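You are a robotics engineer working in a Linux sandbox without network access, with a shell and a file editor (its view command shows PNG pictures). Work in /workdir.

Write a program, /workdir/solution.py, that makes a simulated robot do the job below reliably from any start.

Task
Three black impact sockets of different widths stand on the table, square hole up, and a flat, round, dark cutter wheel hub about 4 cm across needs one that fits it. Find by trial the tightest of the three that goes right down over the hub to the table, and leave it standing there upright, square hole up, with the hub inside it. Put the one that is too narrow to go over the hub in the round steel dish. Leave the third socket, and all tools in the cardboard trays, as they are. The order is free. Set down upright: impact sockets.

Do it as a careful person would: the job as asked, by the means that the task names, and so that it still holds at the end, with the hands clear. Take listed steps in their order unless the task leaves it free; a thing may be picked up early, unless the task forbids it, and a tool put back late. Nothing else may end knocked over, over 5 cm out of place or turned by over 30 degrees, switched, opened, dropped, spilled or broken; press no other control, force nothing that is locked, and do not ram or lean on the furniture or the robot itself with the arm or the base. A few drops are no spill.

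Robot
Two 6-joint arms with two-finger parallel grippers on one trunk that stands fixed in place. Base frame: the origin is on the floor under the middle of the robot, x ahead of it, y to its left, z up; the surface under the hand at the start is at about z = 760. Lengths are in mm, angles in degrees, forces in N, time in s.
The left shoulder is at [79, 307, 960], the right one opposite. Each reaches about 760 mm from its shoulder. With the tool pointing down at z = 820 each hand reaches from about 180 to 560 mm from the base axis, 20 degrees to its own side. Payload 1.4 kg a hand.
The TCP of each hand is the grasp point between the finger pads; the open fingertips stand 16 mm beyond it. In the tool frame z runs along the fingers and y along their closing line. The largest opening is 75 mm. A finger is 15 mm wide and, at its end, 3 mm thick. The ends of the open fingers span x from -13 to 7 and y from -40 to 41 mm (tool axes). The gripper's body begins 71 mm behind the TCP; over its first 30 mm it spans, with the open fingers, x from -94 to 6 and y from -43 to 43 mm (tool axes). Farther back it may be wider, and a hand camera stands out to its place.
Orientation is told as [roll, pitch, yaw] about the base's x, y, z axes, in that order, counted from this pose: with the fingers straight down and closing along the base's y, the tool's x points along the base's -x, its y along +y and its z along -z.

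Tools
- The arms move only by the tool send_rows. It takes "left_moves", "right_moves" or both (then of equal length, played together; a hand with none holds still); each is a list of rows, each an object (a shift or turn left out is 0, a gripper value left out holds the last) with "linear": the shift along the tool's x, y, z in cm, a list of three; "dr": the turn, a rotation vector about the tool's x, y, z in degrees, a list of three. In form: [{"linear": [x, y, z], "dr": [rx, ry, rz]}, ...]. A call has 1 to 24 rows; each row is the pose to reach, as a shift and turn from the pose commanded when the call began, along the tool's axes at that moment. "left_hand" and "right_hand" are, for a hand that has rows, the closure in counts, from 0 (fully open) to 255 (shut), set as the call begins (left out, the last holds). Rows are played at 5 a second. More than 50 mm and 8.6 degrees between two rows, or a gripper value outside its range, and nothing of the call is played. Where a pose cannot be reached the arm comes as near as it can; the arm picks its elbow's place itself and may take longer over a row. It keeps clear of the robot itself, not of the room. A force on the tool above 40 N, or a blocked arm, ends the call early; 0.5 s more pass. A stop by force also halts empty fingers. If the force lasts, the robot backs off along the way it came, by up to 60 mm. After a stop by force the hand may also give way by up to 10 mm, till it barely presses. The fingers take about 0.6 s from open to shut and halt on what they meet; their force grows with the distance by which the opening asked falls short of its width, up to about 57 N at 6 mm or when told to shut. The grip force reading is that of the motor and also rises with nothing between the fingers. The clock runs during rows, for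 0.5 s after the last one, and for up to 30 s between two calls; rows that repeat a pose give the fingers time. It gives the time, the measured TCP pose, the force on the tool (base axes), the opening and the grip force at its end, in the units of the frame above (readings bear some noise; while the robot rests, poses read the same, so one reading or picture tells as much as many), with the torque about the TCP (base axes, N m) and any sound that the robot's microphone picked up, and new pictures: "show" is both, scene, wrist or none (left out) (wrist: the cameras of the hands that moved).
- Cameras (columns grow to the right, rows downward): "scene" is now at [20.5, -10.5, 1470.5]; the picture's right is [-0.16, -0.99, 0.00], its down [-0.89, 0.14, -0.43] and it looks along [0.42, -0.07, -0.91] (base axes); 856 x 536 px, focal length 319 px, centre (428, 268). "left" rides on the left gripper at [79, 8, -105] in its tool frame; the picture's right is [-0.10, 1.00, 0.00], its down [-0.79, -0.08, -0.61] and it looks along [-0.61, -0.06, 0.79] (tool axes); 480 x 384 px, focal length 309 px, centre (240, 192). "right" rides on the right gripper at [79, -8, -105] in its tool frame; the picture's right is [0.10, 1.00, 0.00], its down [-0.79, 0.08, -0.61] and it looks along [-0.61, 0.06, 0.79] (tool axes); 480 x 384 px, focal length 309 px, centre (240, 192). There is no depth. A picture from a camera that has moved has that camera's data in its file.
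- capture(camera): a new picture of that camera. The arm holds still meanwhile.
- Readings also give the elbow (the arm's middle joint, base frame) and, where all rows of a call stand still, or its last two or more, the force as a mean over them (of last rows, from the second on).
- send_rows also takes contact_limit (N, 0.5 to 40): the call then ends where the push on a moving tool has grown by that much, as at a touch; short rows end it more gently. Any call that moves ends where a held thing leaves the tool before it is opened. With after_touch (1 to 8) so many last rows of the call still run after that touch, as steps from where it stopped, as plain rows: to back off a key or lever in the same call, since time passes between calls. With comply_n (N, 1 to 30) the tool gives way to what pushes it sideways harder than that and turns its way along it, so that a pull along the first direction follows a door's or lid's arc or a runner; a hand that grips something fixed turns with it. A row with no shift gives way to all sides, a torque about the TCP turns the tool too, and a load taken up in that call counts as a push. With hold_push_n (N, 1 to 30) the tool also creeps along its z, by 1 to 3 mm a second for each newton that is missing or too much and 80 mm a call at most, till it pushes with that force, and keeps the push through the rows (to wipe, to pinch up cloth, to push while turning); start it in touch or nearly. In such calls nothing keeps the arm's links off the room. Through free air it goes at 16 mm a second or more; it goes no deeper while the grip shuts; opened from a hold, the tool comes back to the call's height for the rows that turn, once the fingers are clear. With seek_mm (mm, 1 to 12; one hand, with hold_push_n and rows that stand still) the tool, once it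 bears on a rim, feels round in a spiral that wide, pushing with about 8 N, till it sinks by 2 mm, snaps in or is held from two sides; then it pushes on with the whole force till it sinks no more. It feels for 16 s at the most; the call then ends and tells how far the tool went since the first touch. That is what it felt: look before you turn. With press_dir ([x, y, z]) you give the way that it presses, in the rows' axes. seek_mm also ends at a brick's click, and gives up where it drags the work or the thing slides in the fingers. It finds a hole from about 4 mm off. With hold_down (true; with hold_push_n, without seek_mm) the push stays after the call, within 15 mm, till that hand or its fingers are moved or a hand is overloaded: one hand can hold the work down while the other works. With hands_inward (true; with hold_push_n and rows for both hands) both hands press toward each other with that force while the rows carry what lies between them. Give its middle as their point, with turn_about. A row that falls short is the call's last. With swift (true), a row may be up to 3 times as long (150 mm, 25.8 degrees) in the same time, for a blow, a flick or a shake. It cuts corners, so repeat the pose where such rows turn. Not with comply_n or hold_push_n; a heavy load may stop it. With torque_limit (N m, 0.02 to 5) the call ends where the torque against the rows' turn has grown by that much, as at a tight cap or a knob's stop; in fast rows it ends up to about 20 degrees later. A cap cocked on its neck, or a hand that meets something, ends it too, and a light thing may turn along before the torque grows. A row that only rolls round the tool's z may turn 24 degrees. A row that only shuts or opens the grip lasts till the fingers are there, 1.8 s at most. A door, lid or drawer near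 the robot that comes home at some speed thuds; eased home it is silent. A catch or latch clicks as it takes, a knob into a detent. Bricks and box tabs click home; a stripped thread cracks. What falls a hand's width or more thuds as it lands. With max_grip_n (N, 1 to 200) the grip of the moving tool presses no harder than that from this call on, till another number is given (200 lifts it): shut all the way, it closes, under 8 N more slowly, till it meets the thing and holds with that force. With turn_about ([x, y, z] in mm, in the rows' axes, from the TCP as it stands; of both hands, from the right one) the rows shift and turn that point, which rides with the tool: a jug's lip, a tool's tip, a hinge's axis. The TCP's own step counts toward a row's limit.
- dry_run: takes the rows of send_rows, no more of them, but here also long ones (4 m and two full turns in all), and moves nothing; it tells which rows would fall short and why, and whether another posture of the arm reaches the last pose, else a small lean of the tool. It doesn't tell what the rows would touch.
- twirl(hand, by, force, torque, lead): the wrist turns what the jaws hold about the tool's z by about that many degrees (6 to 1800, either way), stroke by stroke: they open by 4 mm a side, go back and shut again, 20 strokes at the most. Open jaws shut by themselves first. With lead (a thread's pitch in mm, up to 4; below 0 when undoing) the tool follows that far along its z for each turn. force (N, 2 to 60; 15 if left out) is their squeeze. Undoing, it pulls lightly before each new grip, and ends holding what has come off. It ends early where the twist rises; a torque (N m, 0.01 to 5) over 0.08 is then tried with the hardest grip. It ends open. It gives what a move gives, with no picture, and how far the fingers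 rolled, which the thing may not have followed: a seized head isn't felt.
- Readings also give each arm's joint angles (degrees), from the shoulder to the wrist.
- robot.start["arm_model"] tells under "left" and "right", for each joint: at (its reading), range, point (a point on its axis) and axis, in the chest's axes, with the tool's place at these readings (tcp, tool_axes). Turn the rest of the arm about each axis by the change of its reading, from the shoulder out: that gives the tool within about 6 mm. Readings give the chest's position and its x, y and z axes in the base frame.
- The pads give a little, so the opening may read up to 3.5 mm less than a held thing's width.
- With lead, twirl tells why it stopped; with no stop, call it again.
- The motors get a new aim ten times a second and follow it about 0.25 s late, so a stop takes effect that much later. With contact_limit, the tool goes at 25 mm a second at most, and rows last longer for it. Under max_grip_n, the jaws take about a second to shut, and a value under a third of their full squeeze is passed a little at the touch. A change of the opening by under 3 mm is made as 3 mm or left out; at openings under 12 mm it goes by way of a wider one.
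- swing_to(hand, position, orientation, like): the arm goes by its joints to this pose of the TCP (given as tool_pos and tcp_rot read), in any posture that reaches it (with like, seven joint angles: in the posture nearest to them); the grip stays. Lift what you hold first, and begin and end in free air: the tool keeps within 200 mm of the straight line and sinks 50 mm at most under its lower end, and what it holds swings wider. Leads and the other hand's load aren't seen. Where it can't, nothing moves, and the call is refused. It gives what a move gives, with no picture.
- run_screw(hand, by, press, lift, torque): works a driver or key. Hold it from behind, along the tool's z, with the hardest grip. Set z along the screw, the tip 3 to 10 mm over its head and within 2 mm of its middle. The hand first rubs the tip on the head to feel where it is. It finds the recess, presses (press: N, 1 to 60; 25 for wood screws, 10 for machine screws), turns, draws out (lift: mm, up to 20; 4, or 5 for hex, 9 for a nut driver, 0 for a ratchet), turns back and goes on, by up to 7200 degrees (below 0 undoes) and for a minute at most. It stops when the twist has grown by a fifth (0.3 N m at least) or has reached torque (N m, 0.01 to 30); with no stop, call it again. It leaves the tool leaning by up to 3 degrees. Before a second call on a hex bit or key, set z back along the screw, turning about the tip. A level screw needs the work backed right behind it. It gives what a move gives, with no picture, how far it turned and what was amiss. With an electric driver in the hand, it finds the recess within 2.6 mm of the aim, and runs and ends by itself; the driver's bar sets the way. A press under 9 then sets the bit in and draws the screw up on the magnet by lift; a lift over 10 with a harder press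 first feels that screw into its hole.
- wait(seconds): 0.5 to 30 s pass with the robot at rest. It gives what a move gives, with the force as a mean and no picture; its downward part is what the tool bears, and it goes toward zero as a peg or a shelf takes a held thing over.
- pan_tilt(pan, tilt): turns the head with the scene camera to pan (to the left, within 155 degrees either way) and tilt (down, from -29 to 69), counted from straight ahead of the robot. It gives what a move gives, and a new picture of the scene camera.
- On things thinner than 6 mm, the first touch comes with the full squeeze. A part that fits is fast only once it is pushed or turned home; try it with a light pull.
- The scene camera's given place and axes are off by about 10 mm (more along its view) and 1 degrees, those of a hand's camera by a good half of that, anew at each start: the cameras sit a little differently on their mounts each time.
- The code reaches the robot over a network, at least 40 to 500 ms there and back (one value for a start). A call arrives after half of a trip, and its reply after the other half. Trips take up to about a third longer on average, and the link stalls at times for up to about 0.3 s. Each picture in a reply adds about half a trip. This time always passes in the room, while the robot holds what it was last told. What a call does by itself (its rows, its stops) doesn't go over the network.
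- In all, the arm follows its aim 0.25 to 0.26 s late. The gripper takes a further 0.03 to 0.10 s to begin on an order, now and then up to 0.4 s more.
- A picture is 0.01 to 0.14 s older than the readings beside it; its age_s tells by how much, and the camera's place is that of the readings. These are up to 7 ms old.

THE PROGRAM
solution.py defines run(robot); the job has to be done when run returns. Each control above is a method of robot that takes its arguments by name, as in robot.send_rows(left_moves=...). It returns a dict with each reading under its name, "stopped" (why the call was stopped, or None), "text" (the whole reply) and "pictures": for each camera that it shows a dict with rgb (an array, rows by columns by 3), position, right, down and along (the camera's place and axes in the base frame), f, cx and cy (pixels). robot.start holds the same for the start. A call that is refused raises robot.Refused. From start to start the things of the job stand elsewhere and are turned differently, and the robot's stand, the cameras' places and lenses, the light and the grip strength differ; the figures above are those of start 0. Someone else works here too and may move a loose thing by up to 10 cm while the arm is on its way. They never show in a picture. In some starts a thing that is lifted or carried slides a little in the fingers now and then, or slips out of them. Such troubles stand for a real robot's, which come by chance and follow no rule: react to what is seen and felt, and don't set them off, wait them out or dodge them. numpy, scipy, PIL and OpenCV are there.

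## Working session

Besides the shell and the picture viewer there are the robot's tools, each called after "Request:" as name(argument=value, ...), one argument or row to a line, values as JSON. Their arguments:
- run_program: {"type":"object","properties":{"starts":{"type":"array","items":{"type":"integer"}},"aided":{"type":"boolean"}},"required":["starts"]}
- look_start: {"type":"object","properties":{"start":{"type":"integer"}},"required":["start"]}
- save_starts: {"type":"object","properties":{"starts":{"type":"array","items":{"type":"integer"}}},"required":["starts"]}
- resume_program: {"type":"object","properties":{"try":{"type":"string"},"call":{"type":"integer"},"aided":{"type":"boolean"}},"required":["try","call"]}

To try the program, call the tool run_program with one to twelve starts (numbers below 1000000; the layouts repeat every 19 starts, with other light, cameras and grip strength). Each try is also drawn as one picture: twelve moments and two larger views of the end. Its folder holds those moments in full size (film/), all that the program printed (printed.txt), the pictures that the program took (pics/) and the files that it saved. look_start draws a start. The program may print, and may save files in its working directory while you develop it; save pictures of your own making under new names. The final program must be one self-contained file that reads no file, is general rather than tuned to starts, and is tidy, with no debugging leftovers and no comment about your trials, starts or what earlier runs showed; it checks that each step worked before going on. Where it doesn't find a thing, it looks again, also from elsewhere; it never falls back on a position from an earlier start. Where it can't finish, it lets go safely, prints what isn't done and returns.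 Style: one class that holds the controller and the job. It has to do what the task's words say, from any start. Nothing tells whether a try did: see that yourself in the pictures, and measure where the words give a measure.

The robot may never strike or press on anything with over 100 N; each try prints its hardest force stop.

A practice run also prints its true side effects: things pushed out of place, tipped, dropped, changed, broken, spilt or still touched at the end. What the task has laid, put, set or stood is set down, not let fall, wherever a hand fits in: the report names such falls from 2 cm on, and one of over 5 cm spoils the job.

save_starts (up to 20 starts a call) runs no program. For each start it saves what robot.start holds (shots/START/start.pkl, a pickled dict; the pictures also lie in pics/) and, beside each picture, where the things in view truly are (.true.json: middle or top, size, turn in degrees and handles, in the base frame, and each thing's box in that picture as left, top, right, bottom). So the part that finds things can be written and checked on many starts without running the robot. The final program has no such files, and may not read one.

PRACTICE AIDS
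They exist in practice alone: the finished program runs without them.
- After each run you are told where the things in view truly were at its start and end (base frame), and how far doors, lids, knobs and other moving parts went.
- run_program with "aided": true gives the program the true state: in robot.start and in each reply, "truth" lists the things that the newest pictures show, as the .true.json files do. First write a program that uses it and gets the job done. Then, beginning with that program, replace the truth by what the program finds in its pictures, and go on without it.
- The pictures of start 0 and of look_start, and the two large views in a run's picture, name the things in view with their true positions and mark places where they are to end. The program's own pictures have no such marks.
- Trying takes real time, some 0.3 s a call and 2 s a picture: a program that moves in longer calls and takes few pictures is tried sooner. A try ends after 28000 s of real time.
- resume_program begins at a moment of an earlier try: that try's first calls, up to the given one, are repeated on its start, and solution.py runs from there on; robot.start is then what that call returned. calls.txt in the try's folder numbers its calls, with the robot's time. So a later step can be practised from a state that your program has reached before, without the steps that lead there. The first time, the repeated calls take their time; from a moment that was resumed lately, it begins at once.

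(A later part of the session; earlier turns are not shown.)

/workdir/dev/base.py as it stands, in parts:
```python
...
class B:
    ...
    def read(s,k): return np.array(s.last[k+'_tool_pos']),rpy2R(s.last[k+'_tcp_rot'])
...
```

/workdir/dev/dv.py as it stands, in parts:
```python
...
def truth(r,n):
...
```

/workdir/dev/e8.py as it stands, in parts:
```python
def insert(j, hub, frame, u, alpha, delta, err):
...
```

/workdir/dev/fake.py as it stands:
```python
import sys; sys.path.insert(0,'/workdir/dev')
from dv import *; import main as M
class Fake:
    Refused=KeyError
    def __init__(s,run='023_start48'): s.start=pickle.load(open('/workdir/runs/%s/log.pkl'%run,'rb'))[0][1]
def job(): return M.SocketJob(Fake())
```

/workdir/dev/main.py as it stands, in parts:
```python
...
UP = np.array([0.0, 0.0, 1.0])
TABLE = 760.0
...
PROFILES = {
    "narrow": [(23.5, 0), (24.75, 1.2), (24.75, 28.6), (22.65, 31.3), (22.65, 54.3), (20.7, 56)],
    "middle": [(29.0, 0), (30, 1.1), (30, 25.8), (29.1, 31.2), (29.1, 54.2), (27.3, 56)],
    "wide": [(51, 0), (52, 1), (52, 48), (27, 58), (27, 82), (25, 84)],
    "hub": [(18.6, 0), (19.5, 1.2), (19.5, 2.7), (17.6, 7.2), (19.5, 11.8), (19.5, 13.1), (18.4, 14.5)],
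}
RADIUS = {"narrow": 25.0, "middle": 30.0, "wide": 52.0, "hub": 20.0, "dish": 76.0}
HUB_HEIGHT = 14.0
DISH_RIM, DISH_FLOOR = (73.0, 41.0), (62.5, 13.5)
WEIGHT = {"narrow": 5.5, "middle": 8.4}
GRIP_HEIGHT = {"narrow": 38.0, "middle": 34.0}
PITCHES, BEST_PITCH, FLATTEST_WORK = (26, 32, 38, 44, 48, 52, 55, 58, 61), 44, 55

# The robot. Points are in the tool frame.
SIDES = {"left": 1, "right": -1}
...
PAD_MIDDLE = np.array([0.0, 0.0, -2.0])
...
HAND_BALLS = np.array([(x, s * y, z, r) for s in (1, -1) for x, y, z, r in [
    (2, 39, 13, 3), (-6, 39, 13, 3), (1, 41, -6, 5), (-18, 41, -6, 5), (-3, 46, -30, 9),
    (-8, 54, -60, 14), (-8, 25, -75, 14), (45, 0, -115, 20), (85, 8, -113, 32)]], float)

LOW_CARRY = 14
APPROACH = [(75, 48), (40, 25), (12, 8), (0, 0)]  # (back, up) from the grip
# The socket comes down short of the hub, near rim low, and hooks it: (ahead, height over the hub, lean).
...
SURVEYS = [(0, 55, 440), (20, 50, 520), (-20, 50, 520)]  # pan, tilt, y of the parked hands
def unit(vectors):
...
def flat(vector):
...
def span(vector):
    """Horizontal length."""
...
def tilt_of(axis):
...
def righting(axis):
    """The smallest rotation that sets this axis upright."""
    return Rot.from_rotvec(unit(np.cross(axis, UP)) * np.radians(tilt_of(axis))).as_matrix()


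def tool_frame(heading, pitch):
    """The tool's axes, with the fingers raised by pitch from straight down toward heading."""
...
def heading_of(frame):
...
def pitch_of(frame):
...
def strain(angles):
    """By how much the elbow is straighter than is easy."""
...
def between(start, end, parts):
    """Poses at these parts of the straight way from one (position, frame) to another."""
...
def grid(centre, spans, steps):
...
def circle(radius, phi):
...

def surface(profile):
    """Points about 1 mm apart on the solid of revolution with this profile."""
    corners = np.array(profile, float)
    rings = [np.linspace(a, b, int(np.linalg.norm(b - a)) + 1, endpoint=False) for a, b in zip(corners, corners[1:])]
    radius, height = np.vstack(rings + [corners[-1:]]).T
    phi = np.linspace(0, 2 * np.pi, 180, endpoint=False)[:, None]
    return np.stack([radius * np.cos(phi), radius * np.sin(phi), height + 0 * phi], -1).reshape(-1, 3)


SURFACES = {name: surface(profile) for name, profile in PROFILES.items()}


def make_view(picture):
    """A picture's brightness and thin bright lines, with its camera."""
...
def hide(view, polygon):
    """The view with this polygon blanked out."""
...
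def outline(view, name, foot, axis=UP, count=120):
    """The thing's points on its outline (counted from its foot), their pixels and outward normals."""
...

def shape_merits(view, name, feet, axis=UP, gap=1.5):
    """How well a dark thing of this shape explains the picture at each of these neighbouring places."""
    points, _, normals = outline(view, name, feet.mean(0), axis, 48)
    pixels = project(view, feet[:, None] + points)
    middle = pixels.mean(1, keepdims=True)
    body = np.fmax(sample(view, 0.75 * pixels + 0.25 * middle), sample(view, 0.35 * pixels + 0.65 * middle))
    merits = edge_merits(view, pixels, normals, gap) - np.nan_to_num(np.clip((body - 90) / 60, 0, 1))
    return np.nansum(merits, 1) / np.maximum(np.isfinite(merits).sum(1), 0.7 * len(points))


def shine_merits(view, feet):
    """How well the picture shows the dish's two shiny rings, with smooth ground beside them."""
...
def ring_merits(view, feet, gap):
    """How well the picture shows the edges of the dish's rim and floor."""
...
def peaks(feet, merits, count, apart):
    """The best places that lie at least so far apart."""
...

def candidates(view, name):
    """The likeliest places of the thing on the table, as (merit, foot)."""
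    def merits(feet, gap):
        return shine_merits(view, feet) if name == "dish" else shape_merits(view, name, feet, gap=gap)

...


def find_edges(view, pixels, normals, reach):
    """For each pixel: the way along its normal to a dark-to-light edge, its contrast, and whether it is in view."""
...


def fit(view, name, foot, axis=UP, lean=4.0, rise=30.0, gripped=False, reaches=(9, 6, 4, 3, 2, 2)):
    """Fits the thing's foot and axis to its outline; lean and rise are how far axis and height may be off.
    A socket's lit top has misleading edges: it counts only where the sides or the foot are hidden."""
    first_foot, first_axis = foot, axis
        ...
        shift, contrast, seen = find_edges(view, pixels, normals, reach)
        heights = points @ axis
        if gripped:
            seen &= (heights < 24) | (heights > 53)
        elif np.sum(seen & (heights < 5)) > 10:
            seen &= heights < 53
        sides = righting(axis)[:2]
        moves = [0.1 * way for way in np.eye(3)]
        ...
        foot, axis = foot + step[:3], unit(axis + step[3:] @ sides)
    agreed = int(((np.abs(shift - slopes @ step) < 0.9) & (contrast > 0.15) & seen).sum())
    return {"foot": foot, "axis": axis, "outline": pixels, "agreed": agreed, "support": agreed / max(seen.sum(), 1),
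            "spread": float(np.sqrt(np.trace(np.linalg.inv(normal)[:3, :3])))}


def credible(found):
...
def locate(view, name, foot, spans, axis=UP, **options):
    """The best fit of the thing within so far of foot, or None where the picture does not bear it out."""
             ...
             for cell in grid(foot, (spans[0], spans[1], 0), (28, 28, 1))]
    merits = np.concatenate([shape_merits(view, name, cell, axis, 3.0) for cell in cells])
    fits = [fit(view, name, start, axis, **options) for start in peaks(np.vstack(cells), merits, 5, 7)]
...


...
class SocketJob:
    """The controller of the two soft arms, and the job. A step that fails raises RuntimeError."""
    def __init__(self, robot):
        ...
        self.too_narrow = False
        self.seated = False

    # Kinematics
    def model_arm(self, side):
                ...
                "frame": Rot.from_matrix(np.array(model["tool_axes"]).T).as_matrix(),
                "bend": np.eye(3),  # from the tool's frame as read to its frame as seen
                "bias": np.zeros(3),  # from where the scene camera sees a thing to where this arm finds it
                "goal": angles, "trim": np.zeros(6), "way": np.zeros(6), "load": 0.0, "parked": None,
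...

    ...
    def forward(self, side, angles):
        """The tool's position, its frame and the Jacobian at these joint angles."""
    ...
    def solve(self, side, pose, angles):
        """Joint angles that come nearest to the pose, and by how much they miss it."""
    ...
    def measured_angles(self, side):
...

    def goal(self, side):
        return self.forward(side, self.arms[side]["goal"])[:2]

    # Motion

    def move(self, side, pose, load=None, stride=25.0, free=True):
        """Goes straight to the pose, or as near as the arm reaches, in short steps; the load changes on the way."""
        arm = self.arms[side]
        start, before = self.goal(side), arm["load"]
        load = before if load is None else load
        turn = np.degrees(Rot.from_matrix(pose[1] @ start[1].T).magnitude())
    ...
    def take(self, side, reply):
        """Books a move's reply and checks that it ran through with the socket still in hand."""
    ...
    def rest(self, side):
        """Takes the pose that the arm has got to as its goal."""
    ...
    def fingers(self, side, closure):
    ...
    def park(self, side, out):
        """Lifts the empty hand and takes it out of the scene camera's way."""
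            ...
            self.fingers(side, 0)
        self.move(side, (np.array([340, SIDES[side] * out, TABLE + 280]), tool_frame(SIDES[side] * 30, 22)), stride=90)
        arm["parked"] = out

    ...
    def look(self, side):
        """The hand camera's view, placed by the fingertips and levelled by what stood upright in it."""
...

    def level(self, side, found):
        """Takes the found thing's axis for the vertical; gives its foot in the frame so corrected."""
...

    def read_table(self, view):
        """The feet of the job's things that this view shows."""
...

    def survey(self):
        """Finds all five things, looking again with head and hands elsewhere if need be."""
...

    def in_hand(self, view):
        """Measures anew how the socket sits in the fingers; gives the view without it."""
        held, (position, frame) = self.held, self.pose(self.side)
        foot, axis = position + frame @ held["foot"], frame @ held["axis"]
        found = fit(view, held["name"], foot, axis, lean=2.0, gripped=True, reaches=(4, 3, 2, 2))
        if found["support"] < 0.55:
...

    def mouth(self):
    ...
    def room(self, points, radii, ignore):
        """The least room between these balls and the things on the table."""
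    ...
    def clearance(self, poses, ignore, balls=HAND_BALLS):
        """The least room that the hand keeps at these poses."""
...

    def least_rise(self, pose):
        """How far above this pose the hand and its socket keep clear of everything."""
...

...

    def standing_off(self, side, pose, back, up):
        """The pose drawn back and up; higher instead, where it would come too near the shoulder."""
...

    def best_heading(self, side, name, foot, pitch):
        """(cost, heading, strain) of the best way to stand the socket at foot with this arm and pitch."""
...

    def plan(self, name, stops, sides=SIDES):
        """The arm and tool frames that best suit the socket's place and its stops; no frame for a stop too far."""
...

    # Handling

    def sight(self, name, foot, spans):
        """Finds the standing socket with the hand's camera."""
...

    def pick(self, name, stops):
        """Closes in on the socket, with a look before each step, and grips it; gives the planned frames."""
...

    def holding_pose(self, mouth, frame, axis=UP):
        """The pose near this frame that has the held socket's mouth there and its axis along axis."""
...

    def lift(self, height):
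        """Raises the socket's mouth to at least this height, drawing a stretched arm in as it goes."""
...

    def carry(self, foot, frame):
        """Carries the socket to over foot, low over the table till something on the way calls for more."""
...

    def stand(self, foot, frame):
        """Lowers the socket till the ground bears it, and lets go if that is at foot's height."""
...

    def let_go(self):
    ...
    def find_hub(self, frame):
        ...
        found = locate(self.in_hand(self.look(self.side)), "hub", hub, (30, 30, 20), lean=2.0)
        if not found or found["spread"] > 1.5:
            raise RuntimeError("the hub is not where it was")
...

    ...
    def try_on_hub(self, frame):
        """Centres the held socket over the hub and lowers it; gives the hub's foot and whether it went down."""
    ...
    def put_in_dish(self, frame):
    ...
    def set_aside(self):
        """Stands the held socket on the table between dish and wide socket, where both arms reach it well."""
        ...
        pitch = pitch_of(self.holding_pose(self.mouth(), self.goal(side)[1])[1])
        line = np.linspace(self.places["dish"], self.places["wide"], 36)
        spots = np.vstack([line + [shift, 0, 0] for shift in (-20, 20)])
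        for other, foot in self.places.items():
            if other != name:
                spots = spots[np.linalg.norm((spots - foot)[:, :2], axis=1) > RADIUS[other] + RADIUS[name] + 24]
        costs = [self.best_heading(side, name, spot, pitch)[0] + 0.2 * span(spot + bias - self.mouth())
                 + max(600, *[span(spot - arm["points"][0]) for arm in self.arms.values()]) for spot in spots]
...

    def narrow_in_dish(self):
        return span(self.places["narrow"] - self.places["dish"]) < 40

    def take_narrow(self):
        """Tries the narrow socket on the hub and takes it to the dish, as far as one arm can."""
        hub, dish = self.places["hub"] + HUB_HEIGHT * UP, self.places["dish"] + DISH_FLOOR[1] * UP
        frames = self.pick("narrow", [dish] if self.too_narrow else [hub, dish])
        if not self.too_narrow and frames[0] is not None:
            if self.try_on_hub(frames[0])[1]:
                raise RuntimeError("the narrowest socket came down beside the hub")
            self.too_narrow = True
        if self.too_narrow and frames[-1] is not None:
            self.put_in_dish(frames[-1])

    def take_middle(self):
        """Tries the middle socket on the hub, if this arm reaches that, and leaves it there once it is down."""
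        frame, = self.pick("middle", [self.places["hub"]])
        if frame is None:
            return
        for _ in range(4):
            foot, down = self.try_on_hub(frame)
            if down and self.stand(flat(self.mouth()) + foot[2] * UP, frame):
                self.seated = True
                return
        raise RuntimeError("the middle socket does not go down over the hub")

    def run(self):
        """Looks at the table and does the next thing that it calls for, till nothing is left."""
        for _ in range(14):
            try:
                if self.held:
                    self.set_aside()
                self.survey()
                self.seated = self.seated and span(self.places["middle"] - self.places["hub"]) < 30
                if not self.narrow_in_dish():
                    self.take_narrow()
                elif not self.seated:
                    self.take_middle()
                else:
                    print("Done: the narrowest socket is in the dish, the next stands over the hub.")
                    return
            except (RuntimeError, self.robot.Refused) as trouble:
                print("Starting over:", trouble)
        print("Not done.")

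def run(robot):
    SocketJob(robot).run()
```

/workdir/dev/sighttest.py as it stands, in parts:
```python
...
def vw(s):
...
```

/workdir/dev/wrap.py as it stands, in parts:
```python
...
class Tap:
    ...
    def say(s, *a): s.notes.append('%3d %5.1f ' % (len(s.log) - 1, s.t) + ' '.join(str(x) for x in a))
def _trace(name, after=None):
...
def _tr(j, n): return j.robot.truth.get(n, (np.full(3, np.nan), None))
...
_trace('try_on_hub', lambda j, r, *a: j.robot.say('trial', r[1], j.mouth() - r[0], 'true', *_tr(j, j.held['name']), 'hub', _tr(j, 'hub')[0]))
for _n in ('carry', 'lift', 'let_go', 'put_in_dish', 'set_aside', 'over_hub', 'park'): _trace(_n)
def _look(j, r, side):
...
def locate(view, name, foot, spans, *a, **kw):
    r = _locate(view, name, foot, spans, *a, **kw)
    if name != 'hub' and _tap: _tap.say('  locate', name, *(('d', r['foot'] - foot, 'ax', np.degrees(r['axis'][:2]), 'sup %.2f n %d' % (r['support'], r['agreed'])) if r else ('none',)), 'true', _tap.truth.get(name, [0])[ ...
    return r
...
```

```bash
cd /workdir; python dev/hubset.py '0[12][4-73]*' ; python - <<'EOF'
import pickle
S=[s for s in pickle.load(open('/tmp/hubs.pkl','rb')) if not s['run'].startswith('013')]; pickle.dump(S,open('/tmp/hubs.pkl','wb'))
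EOF
export OMP_NUM_THREADS=1 OPENBLAS_NUM_THREADS=1
python - <<'EOF'
s=open('/workdir/dev/main.py').read()
s=s.replace("axis=UP, gap=1.5):","axis=UP, gap=1.5, dark=90):").replace("(body - 90) / 60","(body - dark) / 60").replace("shape_merits(view, name, cell, axis, 3.0)","shape_merits(view, name, cell, axis, 3.0, 170)")
open('/workdir/dev/t1.py','w').write(s)
s=s.replace('''        elif np.sum(seen & (heights < 5)) > 10:
            seen &= heights < 53''','''        elif np.sum(seen & (heights < 5)) > 10:
            seen &= heights < PROFILES[name][-1][1] - (1.2 if name=='hub' else 3)''')
open('/workdir/dev/t2.py','w').write(s)
EOF
python dev/hubbench.py t1 | cut -c1-120; python dev/hubbench.py t2 | cut -c1-120
```

```text
341 156
014_start5 110 eye h 53 None
014_start6 183 eye h 80 (array([-6.93, -3.79,  0.71]), np.float64(1.0), 0.39)
015_start8 37 eye h 27 (array([33.81,  4.59, -0.99]), np.float64(0.7), 2.25)
017_start27 64 eye h 68 (array([-4.9 ,  4.69,  2.7 ]), np.float64(0.99), 0.37)
023_start10 121 eye h 70 None
023_start40 49 eye h 49 (array([-3.01,  3.62, -1.31]), np.float64(0.69), 0.67)
023_start46 45 eye h 42 (array([-3.95,  3.06, -0.51]), np.float64(0.67), 0.6)
023_start50 66 eye h 70 (array([ 5.06, -0.91, -3.31]), np.float64(0.66), 0.99)
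57 [-1.04 -0.11  0.51  0.97  0.5 ] [5.1  2.02 1.26 0.08 0.27]
014_start5 110 eye h 53 None
014_start6 183 eye h 80 (array([-6.65, -3.84,  0.57]), np.float64(1.0), 0.45)
015_start8 37 eye h 27 (array([-0.6 ,  2.8 ,  6.39]), np.float64(0.97), 0.57)
017_start27 64 eye h 68 (array([-4.75,  4.74,  2.71]), np.float64(0.97), 0.42)
023_start40 242 eye h 55 (array([-1.17,  1.4 , -0.33]), np.float64(0.98), 1.62)
023_start48 134 eye h 67 (array([-2.99, -0.86,  0.13]), np.float64(1.0), 1.67)
023_start50 66 eye h 70 (array([-1.04, -1.74,  0.87]), np.float64(1.0), 1.71)
58 [-1.67 -0.19  0.69  0.98  0.59] [1.94 1.94 1.33 0.03 0.3 ]
```

```bash
cd /workdir; cat > dev/trackbench.py <<'EOF'
import sys; sys.path.insert(0,'/workdir/dev')
from dv import *; import importlib
M=importlib.import_module(sys.argv[1]); S=pickle.load(open('/tmp/hubs.pkl','rb')); D=[]; none=0
for k,s in enumerate(S):
    if s['kind']=='find_hub': continue
    p=dict(s['pic'],rgb=cv2.imdecode(s['pic']['rgb'],1)); v=dict(M.make_view(p),**s['view']); h=s['held']; pos,fr=s['pose']
    v=M.hide(v,M.outline(v,h['name'],pos+fr@h['foot'],fr@h['axis'])[1])
    hub=s['hub']+np.random.RandomState(k).randn(3)*[2,2,1]
    f=M.fit(v,'hub',hub,lean=1.5,rise=1.0,reaches=(7,5,3,2,2))
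    if not M.credible(f): f=M.locate(v,'hub',hub,(0,0,0),lean=1.5,rise=1.0)
    w=M.unit(M.flat(s['hub']-v['eye'])); B=np.array([w,np.cross(M.UP,w),M.UP])
    if f and abs(f['foot'][2]-hub[2])<4.5: D.append(np.r_[B@(f['foot']+14*(f['axis']-M.UP)-s['hub']),f['support'],f['spread']])
    else: none+=1
print(none,len(D),np.mean(D,0),np.std(D,0),np.abs(D).max(0))
EOF
export OMP_NUM_THREADS=1 OPENBLAS_NUM_THREADS=1; python dev/trackbench.py main; python dev/trackbench.py t2; python dev/show.py 014_start5 2 1 110
```

```text
1 184 [-1.01  0.01 -0.15  0.95  0.47] [1.33 0.63 0.61 0.09 0.2 ] [12.5   3.01  3.46  1.    2.39]
1 184 [-0.99  0.01 -0.16  0.95  0.47] [1.33 0.63 0.61 0.09 0.2 ] [12.5   3.    3.41  1.    2.39]
```

```bash
cd /workdir; python - <<'EOF'
s=open('/workdir/dev/t2.py').read()
s=s.replace("seen &= heights < PROFILES[name][-1][1] - (1.2 if name=='hub' else 3)","seen &= heights < 0.92 * PROFILES[name][-1][1]").replace('found["spread"] > 1.5','found["spread"] > 2.5').replace("A socket's lit top has","A lit top has")
open('/workdir/dev/main.py','w').write(s)
EOF
cat > /tmp/k.py <<'EOF'
import sys; sys.path.insert(0,'/workdir/dev')
from fake import *
j=job(); a=j.arms['right']
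np.set_printoptions(precision=0)
for p in (-45,-35,-25,-15,0,15,30,45):
    row=[]
    for off in (0,30,60,75,90,105,120,135):
        ok=[]
        for r in range(260,720,10):
            q,m=j.solve('right',(np.array([60+r,-300,800.]),M.tool_frame(off,p)),np.r_[0,45,90,45,90,-min(off,110)])
            if m<1 and q[2]>40: ok.append(r)
        row.append('%3d:%s'%(off,'%d-%d'%(ok[0],ok[-1]) if ok else '   -   '))
    print('%3d'%p,*row)
for off in (90,105,120):
    print(off,j.solve('right',(np.array([560,-300,800.]),M.tool_frame(off,-35)),np.r_[0,45,90,45,90,-100]))
EOF
python /tmp/k.py
```

```text
-45   0:   -     30:260-270  60:260-350  75:260-410  90:260-470 105:260-540 120:260-600 135:260-310
-35   0:260-300  30:260-320  60:260-390  75:260-440  90:260-490 105:260-540 120:260-590 135:260-300
-25   0:260-360  30:260-380  60:260-430  75:260-460  90:260-500 105:260-540 120:260-570 135:260-270
-15   0:260-410  30:260-420  60:260-450  75:260-480  90:260-500 105:260-530 120:260-560 135:   -   
  0   0:260-470  30:260-470  60:260-490  75:260-500  90:260-510 105:260-520 120:260-480 135:   -   
 15   0:260-530  30:260-530  60:260-520  75:260-520  90:260-510 105:260-510 120:   -    135:   -   
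 30   0:260-590  30:260-580  60:260-550  75:260-530  90:260-510 105:330-480 120:   -    135:   -   
 45   0:260-650  30:260-640  60:260-580  75:260-540  90:260-490 105:   -    120:   -    135:   -   
90 (array([ 15.,  79.,  31.,  80., 124., -72.]), np.float64(5.132389453835617e-07))
105 (array([ 15.,  61.,  66.,  53., 125., -90.]), np.float64(1.06222527753639e-05))
120 (array([  15.,   51.,   86.,   32.,  124., -109.]), np.float64(8.556262764432235e-07))
```

```bash
cd /workdir; cat > dev/e11.py <<'EOF'
# does a socket pivot in a light grip?
def _job(self):
    tap = self.robot
    self.survey()
    GRIP_HEIGHT["narrow"] = 48.0
    self.pick("narrow", [])
    side = self.side; frame0 = self.goal(side)[1]; h = heading_of(frame0); base = self.mouth()
    self.gripping = lambda: self.last[side + "_gripper_width"] > 30
    rows = [{"linear": [0, 0, 0], "dr": [0, 0, 0]}] * 8
    self.lift(base[2] + 14)
    def tilt():
        tap.capture(camera=side); return tap.truth['narrow']
    for F in (30, 16, 11, 8, 6, 4, 3, 2):
        self.take(side, tap.send_rows(**{side + "_moves": rows, side + "_hand": 255, "max_grip_n": F}))
        p = self.goal(side)[0]; out = [F, self.last[side + "_grasp_force"], self.last[side + "_gripper_width"]]
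        try:
            for pitch in (44, 24, 44):
                self.move(side, (p, tool_frame(h, pitch))); t = tilt(); out += [t[0][2], t[1]]
        except RuntimeError as e:
            print(out, e); return
        print(out)
SocketJob.run = _job
EOF
cat dev/main.py dev/wrap.py dev/e11.py > solution.py
```

```text
(no output)
```

Request:
run_program(
  starts=[48],
  aided=true,
)

```text
start 48: the program ran to its end; ended at 70 s after 76 calls; force stops 0; side effects: none; picture: runs/024_start48/film.png
truly, at the start (base frame, mm): large impact socket middle [540.0, 70.0, 788.0], turned -90.0 degrees; cutter wheel hub middle [500.0, -50.0, 767.0], turned -90.0 degrees; loose impact socket middle [560.0, -150.0, 788.0], turned -90.0 degrees; dish top [510.0, -300.0, 774.0], turned -90.0 degrees; giant impact socket middle [500.0, 220.0, 802.0], turned -90.0 degrees; steel parts dish middle [510.0, -300.0, 781.0], turned -90.0 degrees; coin middle [630.0, -240.0, 761.0], turned -90.0 degrees
truly, at the end (base frame, mm): large impact socket middle [540.0, 70.0, 788.0], turned -90.0 degrees; cutter wheel hub middle [500.0, -50.0, 767.0], turned -90.0 degrees; loose impact socket middle [566.0, -147.0, 788.0], turned -99.0 degrees; dish top [510.0, -300.0, 774.0], turned -90.0 degrees; giant impact socket middle [500.0, 220.0, 802.0], turned -90.0 degrees; coin middle [630.0, -240.0, 761.0], turned -90.0 degrees; steel parts dish middle [510.0, -300.0, 781.0], turned -90.0 degrees; microfibre cloth middle [762.0, -82.0, 763.0], its own corners [[648.0, 36.0, 763.0], [643.0, -189.0, 763.0], [869.0, -195.0, 763.0], [874.0, 29.0, 764.0]], 100% lying open; lot ticket middle [680.0, -330.0, 760.0], turned -90.0 degrees; rubber stamp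 middle [860.0, -280.0, 799.0], turned -90.0 degrees; wire brush middle [750.0, 120.0, 780.0], turned 0.0 degrees; ink pad middle [870.0, -410.0, 768.0], turned -90.0 degrees; steel bench block middle [670.0, 250.0, 771.0], turned -90.0 degrees; pliers handle middle [929.0, 51.0, 764.0], turned to 1.2 degrees (shut 0.0, open 32.0); cash box key middle [989.0, -142.0, 796.0], turned to 0.0 degrees (shut 0.0, open 90.0); small snap ring pliers middle [946.0, 61.0, 764.0], turned -90.0 degrees
truly, parts that move: vice jaw slides from 0 (shut) to 80 (open) mm: 0 at the start, 0 to 0 on the way, 0 at the end; vice screw bar turns from 0 (shut) to 200 (open) degrees: 0 at the start, 0 to 0 on the way, 0 at the end; pliers handle turns from 0 (shut) to 32 (open) degrees: 1.2 at the start, 1.2 to 1.2 on the way, 1.2 at the end; cash box key turns from 0 (shut) to 90 (open) degrees: 0 at the start, 0 to 0 on the way, 0 at the end
[30, 31.9, 45.1, np.float64(776.0), 0, np.float64(781.0), 20, np.float64(772.0), 1]
[16, 16.6, 45.1, np.float64(773.0), 1, np.float64(780.0), 20, np.float64(773.0), 1]
[11, 10.7, 45.4, np.float64(774.0), 0, np.float64(782.0), 20, np.float64(774.0), 1]
[8, 11.4, 45.4, np.float64(773.0), 1, np.float64(783.0), 20, np.float64(775.0), 1]
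[6, 5.4, 45.4, np.float64(773.0), 1] stopped (right hand): the held thing left the tool; the commanded pose is now the measured one
```

```bash
cd /workdir; cp dev/main.py dev/main_v4.py; python - <<'EOF'
s=open('dev/main.py').read()
def rep(a,b):
    global s
    assert s.count(a)==1,(s.count(a),a)
    s=s.replace(a,b)
def block(a,b,new):
    global s
    i=s.index(a); j=s.index(b,i); s=s[:i]+new+s[j:]

rep('''HUB_HEIGHT = 14.0
''','''HUB_HEIGHT, SOCKET_HEIGHT = 14.0, 56.0
''')
rep('''(26, 32, 38, 44, 48, 52, 55, 58, 61), 44, 55
''','''(26, 32, 38, 44, 48, 52, 55, 58, 61), 44, 55
TIP_FROM, TIP_TO = 48, -38  # the hand's pitch before and after it tips a fallen socket
''')
rep('''(45, 0, -115, 20), (85, 8, -113, 32)]], float)''','''(45, 0, -115, 20), (85, 8, -113, 32), (-50, 0, -105, 46)]], float)''')
rep('''    return Rot.from_rotvec(unit(np.cross(axis, UP)) * np.radians(tilt_of(axis))).as_matrix()
''','''    return Rot.from_rotvec(unit(np.cross(axis, UP) + [1e-7, 0, 0]) * np.radians(tilt_of(axis))).as_matrix()


def resting(name, axis):
    """The way from a thing's place on the table, below its middle, to its foot."""
    half = PROFILES[name][-1][1] / 2
    return (half * abs(axis[2]) + RADIUS[name] * span(axis)) * UP - half * axis
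''')
rep('''def surface(profile):''','''def cone(tilt, count):
    """Axes that are tilted by so much, to all sides."""
    phi = np.linspace(0, 2 * np.pi, count, endpoint=False)
    return list(circle(np.sin(np.radians(tilt)), phi) + np.cos(np.radians(tilt)) * UP)


def surface(profile):''')
rep('''for name, profile in PROFILES.items()}
''','''for name, profile in PROFILES.items()}
FALLEN = cone(17, 6) + cone(90, 16) + [-UP]
''')
block('def candidates(view, name):','def find_edges','''def candidates(view, name, axis=UP):
    """The likeliest places of the thing on the table, as (merit, place, axis)."""
    def merits(places, gap):
        if name == "dish":
            return shine_merits(view, places)
        return shape_merits(view, name, places + resting(name, axis), axis, gap)

    blocks = grid(np.array([600, 0, TABLE]), (300, 600, 0), (100, 100, 1))
    cells = [grid(block, (48, 48, 0), (4, 4, 1)) for block in blocks]
    found = []
    for place in peaks(np.vstack(cells), np.concatenate([merits(cell, 1.5) for cell in cells]), 6, 40):
        near = grid(place, (4, 4, 0), (1, 1, 1))
        fine = merits(near, 1.0) + (ring_merits(view, near, 1.0) if name == "dish" else 0)
        found.append((fine.max(), near[fine.argmax()], axis))
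    return found


''')
rep('''        heights = points @ axis
        if gripped:
            seen &= (heights < 24) | (heights > 53)
        elif np.sum(seen & (heights < 5)) > 10:
            seen &= heights < 0.92 * PROFILES[name][-1][1]
''','''        heights, top = points @ axis, PROFILES[name][-1][1]
        above = heights if axis[2] > 0 else top - heights
        if gripped:
            seen &= (heights < 24) | (heights > 53)
        elif abs(axis[2]) > 0.8 and np.sum(seen & (above < 5)) > 10:
            seen &= above < 0.92 * top
''')
rep('''    agreed = int(((np.abs(shift - slopes @ step) < 0.9) & (contrast > 0.15) & seen).sum())
    return {"foot": foot, "axis": axis, "outline": pixels, "agreed": agreed, "support": agreed / max(seen.sum(), 1),
''','''    misses, count = np.abs(shift - slopes @ step)[seen & (contrast > 0.15)], max(seen.sum(), 1)
    return {"foot": foot, "axis": axis, "outline": pixels, "agreed": np.sum(misses < 0.9),
            "support": np.sum(misses < 0.9) / count, "match": np.exp(-(misses / 0.5) ** 2).sum() / count,
''')
open('dev/main.py','w').write(s)
EOF
cat > dev/attbench.py <<'EOF'
import sys; sys.path.insert(0,'/workdir/dev')
from sighttest import *; import time
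from multiprocessing import Pool
cv2.setNumThreads(1)
R=pickle.load(open('/tmp/sightref.pkl','rb'))
def one(k):
    s=S[k]; v,p=vw(s); n=s['name']; t=time.time(); out=[]
    for ax in [M.UP]+M.FALLEN:
        f=M.locate(v,n,s['true'][n]+M.resting(n,ax),(30,30,40),ax,lean=8.0)
        if f and np.linalg.norm(f['foot']-M.resting(n,f['axis'])-s['true'][n])<58: out.append((M.tilt_of(f['axis']),f['match'],f['support']))
    g=lambda a,b:max([o[1] for o in out if a<=o[0]<b] or [0])
    return n[0],s['run'],s['i'],np.array([g(0,10),g(10,50),g(50,130),g(130,181)]),round(time.time()-t)
if __name__=='__main__':
    ks=[k for k,s in enumerate(S) if R[k] and np.linalg.norm(R[k]['foot']-s['view']['eye'])>230][::4]
    for o in Pool(2).map(one,ks,1): print(*o)
EOF
export OMP_NUM_THREADS=1 OPENBLAS_NUM_THREADS=1; python dev/attbench.py
```

```text
n 010_start0 5 [0.92 0.   0.54 0.41] 3
m 010_start0 211 [0.95 0.   0.   0.56] 3
n 010_start11 7 [0.9 0.  0.  0. ] 3
m 010_start2 93 [0.92 0.   0.   0.52] 3
n 010_start6 57 [0.94 0.   0.52 0.  ] 3
n 010_start8 7 [0.88 0.   0.   0.  ] 3
n 010_start8 49 [0.96 0.   0.56 0.  ] 3
m 010_start9 90 [0.88 0.   0.   0.51] 3
m 010_start9 160 [0.9  0.   0.   0.55] 3
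m 013_start2 16 [0.92 0.   0.   0.62] 3
m 014_start1 107 [0.92 0.   0.   0.57] 3
m 014_start3 101 [0.95 0.   0.   0.57] 3
n 014_start6 17 [0.91 0.   0.54 0.  ] 3
n 014_start7 13 [0.95 0.   0.53 0.  ] 4
n 014_start9 15 [0.95 0.   0.52 0.  ] 3
n 015_start12 16 [0.91 0.   0.54 0.  ] 4
n 015_start13 18 [0.94 0.   0.55 0.  ] 3
n 015_start14 52 [0.91 0.   0.51 0.  ] 4
n 015_start15 20 [0.83 0.   0.   0.47] 3
n 015_start17 18 [0.91 0.   0.   0.  ] 4
n 015_start18 32 [0.95 0.   0.38 0.  ] 3
n 015_start21 53 [0.85 0.   0.   0.  ] 3
m 015_start5 90 [0.97 0.   0.   0.6 ] 3
n 017_start15 39 [0.82 0.   0.47 0.  ] 3
n 017_start21 82 [0.92 0.   0.5  0.  ] 3
m 017_start27 138 [0.95 0.   0.   0.55] 3
n 017_start8 17 [0.94 0.   0.55 0.  ] 3
m 017_start8 250 [0.94 0.   0.   0.56] 3
n 022_start10 20 [0.93 0.   0.   0.  ] 3
n 022_start10 100 [0.88 0.   0.   0.  ] 3
n 022_start10 183 [0.89 0.   0.   0.  ] 3
n 022_start10 263 [0.87 0.   0.   0.  ] 3
n 022_start10 343 [0.91 0.   0.4  0.  ] 3
m 022_start16 60 [0.94 0.   0.   0.57] 3
m 022_start16 225 [0.95 0.   0.   0.53] 4
m 022_start16 388 [0.94 0.   0.39 0.57] 3
m 022_start3 33 [0.88 0.   0.   0.5 ] 3
m 022_start3 196 [0.93 0.   0.   0.57] 3
m 022_start3 348 [0.92 0.   0.   0.59] 3
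n 022_start7 36 [0.93 0.   0.52 0.  ] 3
n 022_start7 205 [0.92 0.   0.52 0.  ] 3
n 022_start7 374 [0.91 0.   0.52 0.  ] 3
```

```bash
cd /workdir; python - <<'EOF'
s=open('dev/main.py').read()
def rep(a,b):
    global s
    assert s.count(a)==1,(s.count(a),a)
    s=s.replace(a,b)
def block(a,b,new):
    global s
    i=s.index(a); j=s.index(b,i); s=s[:i]+new+s[j:]

rep('''                "bend": np.eye(3),  # from the tool's frame as read to its frame as seen
''','''                "bend": np.eye(3), "levelled": False,  # from the tool's frame as read to its frame as seen
''')
rep('''    def goal(self, side):
        return self.forward(side, self.arms[side]["goal"])[:2]
''','''    def goal(self, side):
        return self.forward(side, self.arms[side]["goal"])[:2]

    def joint_way(self, side, pose, stride):
        """Poses on the way to this one when all joints turn evenly, by so many degrees at most."""
        arm = self.arms[side]
        angles = self.solve(side, pose, arm["at"])[0]
        count = int(np.abs(angles - arm["goal"]).max() / stride) + 2
        return [self.forward(side, step)[:2] for step in np.linspace(arm["goal"], angles, count)]
''')
rep('''        self.move(side, (np.array([340, SIDES[side] * out, TABLE + 280]), tool_frame(SIDES[side] * 30, 22)), stride=90)
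''','''        parked = np.array([340, SIDES[side] * out, TABLE + 280]), tool_frame(SIDES[side] * 30, 22)
        for position, frame in self.joint_way(side, parked, 11)[1:]:
            self.move(side, (np.maximum(position, [-np.inf, -np.inf, TABLE + 135]), frame), stride=90)
''')
block('    def level(self','    def read_table','''    def level(self, side, found, most):
        """Takes a socket that stands or lies true within so many degrees to do so exactly, and corrects the arm."""
        error = (tilt_of(found["axis"]) + 45) % 90 - 45
        if abs(error) > most:
            return found["foot"], found["axis"]
        arm, (position, frame) = self.arms[side], self.pose(side)
        turn = Rot.from_rotvec(unit(np.cross(found["axis"], UP)) * error, degrees=True).as_matrix()
        arm.update(bend=arm["bend"] @ frame.T @ turn @ frame, levelled=arm["levelled"] or found["axis"][2] > 0.9)
        return position + turn @ (found["foot"] - position), turn @ found["axis"]

''')
block('    def read_table','    def survey','''    def likeliest(self, view, name, places, axes):
        """The best (merit, place, axis) of the thing in this view, given the places of those found before it."""
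        options = [option for axis in axes for option in candidates(view, name, axis)]
        if places and name != "wide":
            options = [(merit - min(span(place - other) for other in places.values()) // 250 * 0.2, place, axis)
                       for merit, place, axis in options]
        if name == "hub" and name in self.places:
            options = [(merit - (span(place - self.places[name]) > 150), place, axis) for merit, place, axis in options]
        if name == "narrow" and "dish" in places:
            inside = grid(places["dish"] + DISH_FLOOR[1] * UP, (36, 36, 0), (2, 2, 1))
            merits = shape_merits(view, name, inside)
            options.append((merits.max() + 0.4, inside[merits.argmax()], UP))
        return max(options, key=lambda option: option[0])

    def read_table(self, view):
        """The places of the job's things that this view shows. A hub that a socket hides keeps its place."""
        places = {}
        for name, least in (("dish", 0.48), ("wide", 0.65), ("middle", 0.72), ("narrow", 0.8), ("hub", 0.82)):
            merit, place, axis = self.likeliest(view, name, places, [UP])
            if merit < least and name in WEIGHT and self.places:
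                merit, place, axis = self.likeliest(view, name, places, cone(17, 6) + cone(90, 16)[:8] + [-UP])
                least = 0.65
            if merit > least:
                places[name] = place
                if name != "dish":
                    view = hide(view, outline(view, name, place + resting(name, axis), axis)[1])
        if "hub" in self.places and any(span(places[name] - self.places["hub"]) < 70 for name in set(WEIGHT) & set(places)):
            places.setdefault("hub", self.places["hub"])
        return places

''')
rep('''        held, (position, frame) = self.held, self.pose(self.side)
        foot, axis = position + frame @ held["foot"], frame @ held["axis"]
''','''        held, (position, frame) = self.held, self.pose(self.side)
        foot, axis = position + frame @ held["foot"], frame @ held["axis"]
''')
block('    def least_rise','    def standing_off','''    def least_rise(self, position, frame):
        """The hand's height at which its socket touches the table, and how far above that both clear everything."""
        held, bias = self.held, self.arms[self.side]["bias"]
        rim = circle(RADIUS[held["name"]], np.linspace(0, 2 * np.pi, 16)) @ righting(held["axis"]) + held["foot"]
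        rims = np.vstack([rim, rim + SOCKET_HEIGHT * held["axis"]])
        balls = np.vstack([HAND_BALLS, np.column_stack([rims, np.zeros(len(rims))])])
        ground = TABLE - (rims @ frame[2]).min()
        for rise in range(LOW_CARRY, 100, 3):
            if self.clearance([(flat(position - bias) + (ground + rise) * UP, frame)], held["name"], balls) > 11:
                break
        return ground + bias[2], rise

    @staticmethod
    def grip_pose(name, foot, frame, axis=UP):
        """The hand round the socket's nearer end; the flatter it lies, the higher it must be for its camera."""
        reach = max(GRIP_HEIGHT[name], 34 + 1.2 * (pitch_of(frame) - 50)) - SOCKET_HEIGHT / 2
        return foot + (SOCKET_HEIGHT / 2 - np.copysign(reach, axis @ frame[:, 2])) * axis - frame @ PAD_MIDDLE, frame

''')
block('    def best_heading','    def plan(','''    def best_heading(self, side, name, place, pitch, axis=UP, offsets=range(-60, 61, 10)):
        """(cost, heading, strain) of the best way to hold the socket at place with this arm and pitch.
        A lying socket is taken lengthwise, best from its top."""
        arm, foot = self.arms[side], place + resting(name, axis)
        away = place - arm["points"][0]
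        options, best = [], (np.inf, 0.0, np.inf)
        for offset in offsets if span(away) < 780 else ():
            heading = np.degrees(np.arctan2(away[1], away[0])) + offset
            grip = self.grip_pose(name, foot, tool_frame(heading, pitch), axis)
            way = unit(flat(grip[1][:, 2]))
            crowding = max(0.0, 22 - self.clearance([self.standing_off(side, grip, *step) for step in APPROACH], name))
            hidden = self.room(place - 25 * way + np.outer(np.arange(0, 100, 8), 0.45 * UP - way), 0, name) < 2
            tries = sum(side == other and span(place - where) < 20 and abs(heading - before) < 15
                        for other, where, before in self.approaches)
            cost = 0.3 * abs(offset) + 0.05 * span(away) + 0.15 * crowding ** 2 + 80 * hidden + 40 * tries
            if span(axis) > 0.7:
                askew = abs(np.cross(axis, way)[2])
                cost += (400 * askew ** 2 + 300 * (axis @ way > 0)) if askew < 0.55 else np.inf
            options.append((cost, heading))
        for cost, heading in sorted(options):
            if cost < best[0]:
                pose = self.grip_pose(name, foot + arm["bias"] + 25 * UP, tool_frame(heading, pitch), axis)
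                angles, miss = self.solve(side, pose, arm["at"])
                if miss < 20:
                    best = min(best, (cost + 1.5 * strain(angles) ** 2 + 100 * miss, heading, strain(angles) + miss))
        return best

''')
rep('''    # Handling
''','''    def plan_tip(self, name, place, axis, sides=SIDES):
        """(cost, arm, tool frame) of the best way to take the fallen socket at place."""
        options = [(self.best_heading(side, name, place, TIP_FROM, axis, range(-90, 91, 10)), side) for side in sides]
        (cost, heading, _), side = min(options)
        return cost, side, tool_frame(heading, TIP_FROM)

    def free_spots(self):
        """Places for the held socket on the table between dish and wide socket."""
        line = np.linspace(self.places["dish"], self.places["wide"], 36)
        spots = np.vstack([line + [shift, 0, 0] for shift in (-20, 20)])
        for name, place in self.places.items():
            if name != self.held["name"]:
                spots = spots[np.linalg.norm((spots - place)[:, :2], axis=1) > RADIUS[name] + 54]
        return spots

    # Handling
''')
block('    def sight(self','    def holding_pose','''    def sight(self, name, place, spans, axes):
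        """Finds the socket near place with the hand's camera, in the attitude that fits it best."""
        view, fits = self.look(self.side), []
        for axis in axes:
            foot = place + resting(name, axis)
            found = locate(view, name, foot, spans, axis, lean=4.0 if len(axes) == 1 else 8.0)
            if found and np.linalg.norm(found["foot"] - foot) < 16 + np.linalg.norm(spans[:2]):
                fits.append(found)
            if fits and fits[0]["match"] > 0.78 and axis is UP:
                break
        found = max(fits, key=lambda other: other["match"], default=None)
        if not found or (found["axis"] @ axes[0] < 0.8 and found["match"] < 0.66):
            raise RuntimeError("the %s socket is not where it was" % name)
        return found

    def first_look(self, side, name, frame):
        """Looks at the socket from a way off, before coming in with this frame; gives its foot and axis."""
        self.side, arm, place = side, self.arms[side], self.places[name]
        self.approaches.append((side, place, heading_of(frame)))
        expected = place + arm["bias"]
        position, frame = self.standing_off(side, self.grip_pose(name, expected, frame), 125, 80)
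        bearing = np.degrees(np.arctan2(span(expected - position) + 125, position[2] - expected[2] + 35))
        self.move(side, (position, tool_frame(heading_of(frame), min(bearing - 20, pitch_of(frame)))), stride=70)
        by_hub = span(place - self.places["hub"]) < 60
        foot, axis = self.level(side, self.sight(name, expected, (30, 30, 40), [UP] + FALLEN), 5 if by_hub else 12)
        arm["bias"] = foot - resting(name, axis) - place
        if by_hub:
            arm["bias"][2] = expected[2] - place[2] if arm["levelled"] else arm["bias"][2]
        self.approaches.pop()
        return foot, axis

    def grip(self, name, foot, axis, frame):
        """Closes in on the socket, with a look after each step, and takes its weight."""
        side, arm, place = self.side, self.arms[self.side], self.places[name]
        self.approaches.append((side, place, heading_of(frame)))
        for number, step in enumerate(APPROACH + APPROACH[-1:] * 6):
            self.move(side, self.standing_off(side, self.grip_pose(name, foot, frame, axis), *step), stride=45)
            found = self.sight(name, foot - resting(name, axis), (0, 0, 15 + strain(arm["goal"])), [axis])
            foot, axis = self.level(side, found, 5 if number < 2 else -1)
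            if span(place - self.places["hub"]) > 60 and (number == 0 or strain(arm["goal"]) < 4):
                arm["bias"] = foot - resting(name, axis) - place
            error = self.grip_pose(name, foot, frame, axis)[0] - self.pose(side)[0]
            back, aside, down = error @ tool_frame(heading_of(frame), 0)
            if abs(aside) < 2 and np.linalg.norm(error) < 3.5:
                break
        if abs(aside) > 6 or abs(down) > 7 or not -15 < back < 7:
            raise RuntimeError("the hand does not settle round the %s socket" % name)
        if abs(self.fingers(side, 255) - 2 * RADIUS[name] + 2) > 6:
            self.fingers(side, 0)
            raise RuntimeError("the fingers missed the %s socket" % name)
        position, frame = self.pose(side)
        along, middle = unit(frame.T @ axis * [1, 0, 1]), frame.T @ (foot + SOCKET_HEIGHT / 2 * axis - position)
        self.held = {"name": name, "foot": middle * [1, 0, 1] - SOCKET_HEIGHT / 2 * along, "axis": along}
        if axis[2] > 0.7:
            self.in_hand(self.look(side))
        self.rest(side)
        position, frame = self.goal(side)
        self.move(side, (position + 3 * UP, frame), load=WEIGHT[name], free=False)

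    def pick(self, name, stops):
        """Takes the socket; gives a tool frame for each stop, or None where it has to be taken anew for that."""
        side, frames = self.plan(name, stops)
        foot, axis = self.first_look(side, name, frames[0])
        if axis[2] < 0.7:
            self.tip(name, axis)
            return [None] * len(stops)
        frames = self.plan(name, stops, [side])[1]
        self.grip(name, foot, axis, frames[0])
        return frames[1:] if self.arms[side]["levelled"] else [None] * len(stops)

    def tip(self, name, axis):
        """Tips a fallen socket by a quarter turn: from its side onto its mouth, or from its top onto its side."""
        cost, side, frame = self.plan_tip(name, self.places[name], axis)
        if not np.isfinite(cost):
            raise RuntimeError("the fallen %s socket is out of reach" % name)
        self.park(self.side, SURVEYS[0][2])
        foot, axis = self.first_look(side, name, frame)
        cost, _, frame = self.plan_tip(name, self.places[name], axis, [side])
        if axis[2] > 0.7 or not np.isfinite(cost):
            raise RuntimeError("the %s socket does not lie as it seemed to" % name)
        self.grip(name, foot, axis, frame)
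        options = []
        for spot in self.free_spots():
            for offsets in ((-120, -105), (105, 120)):
                cost, heading, _ = self.best_heading(side, name, spot, TIP_TO, offsets=offsets)
                frame = tool_frame(heading, TIP_TO)
                if np.isfinite(cost):
                    cost += min(self.plan_tip(name, spot, frame @ self.held["axis"])[0], 2000)
                options.append((cost + 0.1 * span(spot - self.places[name]), spot, frame))
        cost, spot, frame = min(options, key=lambda option: option[0])
        if not np.isfinite(cost):
            raise RuntimeError("there is no place to tip the %s socket" % name)
        self.skim(self.joint_way(side, (spot + self.arms[side]["bias"] + 60 * UP, frame), 8), 30)
        self.put_down()

''')
block('    def carry(self','    def stand(self','''    def skim(self, poses, least=0):
        """Takes the socket along these poses, low over the table till something on the way calls for more."""
        grounds, rises = np.array([self.least_rise(*pose) for pose in poses + poses[-1:]]).T
        for (position, frame), ground, rise in zip(poses, grounds, np.maximum.accumulate(rises)[1:]):
            self.move(self.side, (flat(position) + (ground + max(rise, least)) * UP, frame), stride=35)

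    def carry(self, foot, frame):
        """Carries the socket upright to over foot."""
        self.lift(TABLE + self.arms[self.side]["bias"][2] + LOW_CARRY)
        self.in_hand(self.look(self.side))
        first = self.holding_pose(self.mouth(), self.goal(self.side)[1])
        final = self.holding_pose(foot, frame)
        self.skim(between(first, final, np.linspace(0, 1, int(span(final[0] - first[0]) / 28) + 2)))

    def put_down(self):
        """Lets the socket's weight sink the soft arm till something bears it, and lets go."""
        for _ in range(6):
            self.rest(self.side)
            height = self.pose(self.side)[0][2]
            self.arms[self.side]["load"] = WEIGHT[self.held["name"]]
            self.move(self.side, self.goal(self.side), load=0.0, free=False)
            if height - self.pose(self.side)[0][2] < 4:
                break
        self.let_go()

''')
block('''        line = np.linspace(self.places["dish"], self.places["wide"], 36)
        spots = np.vstack([line + [shift, 0, 0] for shift in (-20, 20)])
        for other, foot''','''        costs = [self.best_heading(side, name, spot, pitch)''','''        spots = self.free_spots()
''')
block('    def narrow_in_dish','def run(robot)','''    def take_narrow(self):
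        """Tries the narrow socket on the hub and takes it to the dish, as far as one arm can."""
        hub, dish = self.places["hub"] + HUB_HEIGHT * UP, self.places["dish"] + DISH_FLOOR[1] * UP
        frames = self.pick("narrow", [dish] if self.too_narrow else [hub, dish])
        if not self.too_narrow and frames[0] is not None:
            if self.try_on_hub(frames[0])[1]:
                raise RuntimeError("the narrowest socket came down beside the hub")
            self.too_narrow = True
        if self.too_narrow and frames[-1] is not None:
            self.put_in_dish(frames[-1])
            self.dished = True

    def take_middle(self):
        """Tries the middle socket on the hub, if this arm reaches that, and leaves it there once it is down."""
        frame, = self.pick("middle", [self.places["hub"]])
        if frame is None:
            return
        for _ in range(4):
            foot, down = self.try_on_hub(frame)
            if down and self.stand(flat(self.mouth()) + foot[2] * UP, frame):
                self.seated = True
                return
        raise RuntimeError("the middle socket does not go down over the hub")

    def free_hands(self):
        """Stands a held socket on a free spot; failing that, lowers it where it is."""
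        try:
            if self.held and (self.pose(self.side)[1] @ self.held["axis"])[2] > 0.7:
                self.set_aside()
        finally:
            if self.held:
                self.put_down()

    def check(self):
        """Looks over the table with free hands; gives what is still to be done."""
        self.free_hands()
        self.survey()
        self.dished = self.dished and span(self.places["narrow"] - self.places["dish"]) < 45
        self.seated = self.seated and span(self.places["middle"] - self.places["hub"]) < 30

    def run(self):
        """Looks at the table and does the next thing that it calls for, till nothing is left."""
        for rounds_left in reversed(range(ROUNDS)):
            try:
                self.check()
                if self.dished and self.seated:
                    print("Done: the narrowest socket stands in the dish, the next one over the hub.")
                    return
                if rounds_left > 1:
                    (self.take_middle if self.dished else self.take_narrow)()
            except (RuntimeError, self.robot.Refused) as trouble:
                print("Starting over:", trouble)
        if not self.dished:
            print("Not done: the socket that is too narrow does not stand in the dish.")
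        if not self.seated:
            print("Not done: no socket stands over the hub.")


''')
rep('''        self.seated = False
''','''        self.dished = False
        self.seated = False
''')
rep('LOW_CARRY = 14\n','ROUNDS = 20\nLOW_CARRY = 14\n')
open('dev/main.py','w').write(s)
w=open('dev/wrap.py').read()
w=w.replace("for _n in ('carry',","""_trace('first_look', lambda j, r, side, name, fr: j.robot.say('first', side, name, 'axis', r[1] * 100, 'bias', j.arms[side]['bias'], 'true', *_tr(j, name)))
_trace('grip', lambda j, r, name, foot, axis, fr: j.robot.say('gripped', j.side, 'head', round(heading_of(fr)), 'axis', j.held['axis'] * 100, 'w', j.last[j.side + '_gripper_width'], 'q3', round(j.measured_angles(j.side)[2])))
_trace('put_down', lambda j, r: j.robot.say('put down', j.pose(j.side)[0], j.measured_angles(j.side)))
for _n in ('tip', 'skim', 'carry',""").replace("'sup %.2f n %d' % (r['support'], r['agreed'])","'sup %.2f m %.2f n %d' % (r['support'], r['match'], r['agreed'])").replace("if name != 'hub' and _tap:","if name != 'hub' and _tap and (r or kw.get('lean') != 8.0):").replace("'ax', np.degrees(r['axis'][:2])","'ax', r['axis'] * 57.3")
open('dev/wrap.py','w').write(w)
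EOF
cat > dev/e12.py <<'EOF'
# tips the upright socket TIPS times with the turn primitive, then runs the job
_run = SocketJob.run
def _job(self):
    tap = self.robot; self.survey()
    name, tips = CASE
    real = self.first_look
    def fake(side, name, frame):
        foot, axis = real(side, name, frame)
        return (foot + 56 * axis, -axis) if axis[2] > .9 else (foot, axis)
    self.side = "right"
    side, fr = self.plan_tip(name, self.places[name], UP)[1:]
    foot, axis = real(side, name, fr)
    self.grip(name, foot, axis, fr)
    spot = self.places["hub"] + [0, -110 if side == "right" else 130, 0]
    away = spot - self.arms[side]["points"][0]
    frame = tool_frame(np.degrees(np.arctan2(away[1], away[0])) + tips * 120, TIP_TO)
    self.skim(self.joint_way(side, (spot + self.arms[side]["bias"] + 60 * UP, frame), 8), 30)
    self.put_down()
    for k in range(3):
        tap.wait(seconds=1.0); tap.capture(camera="scene"); tap.say("lying", tap.truth[name])
    _run(self)
SocketJob.run = _job
ROUNDS = 8
CASE = ("narrow", 1)
EOF
cat dev/main.py dev/wrap.py dev/e12.py > solution.py; python -c "import solution"
```

```text
(no output)
```

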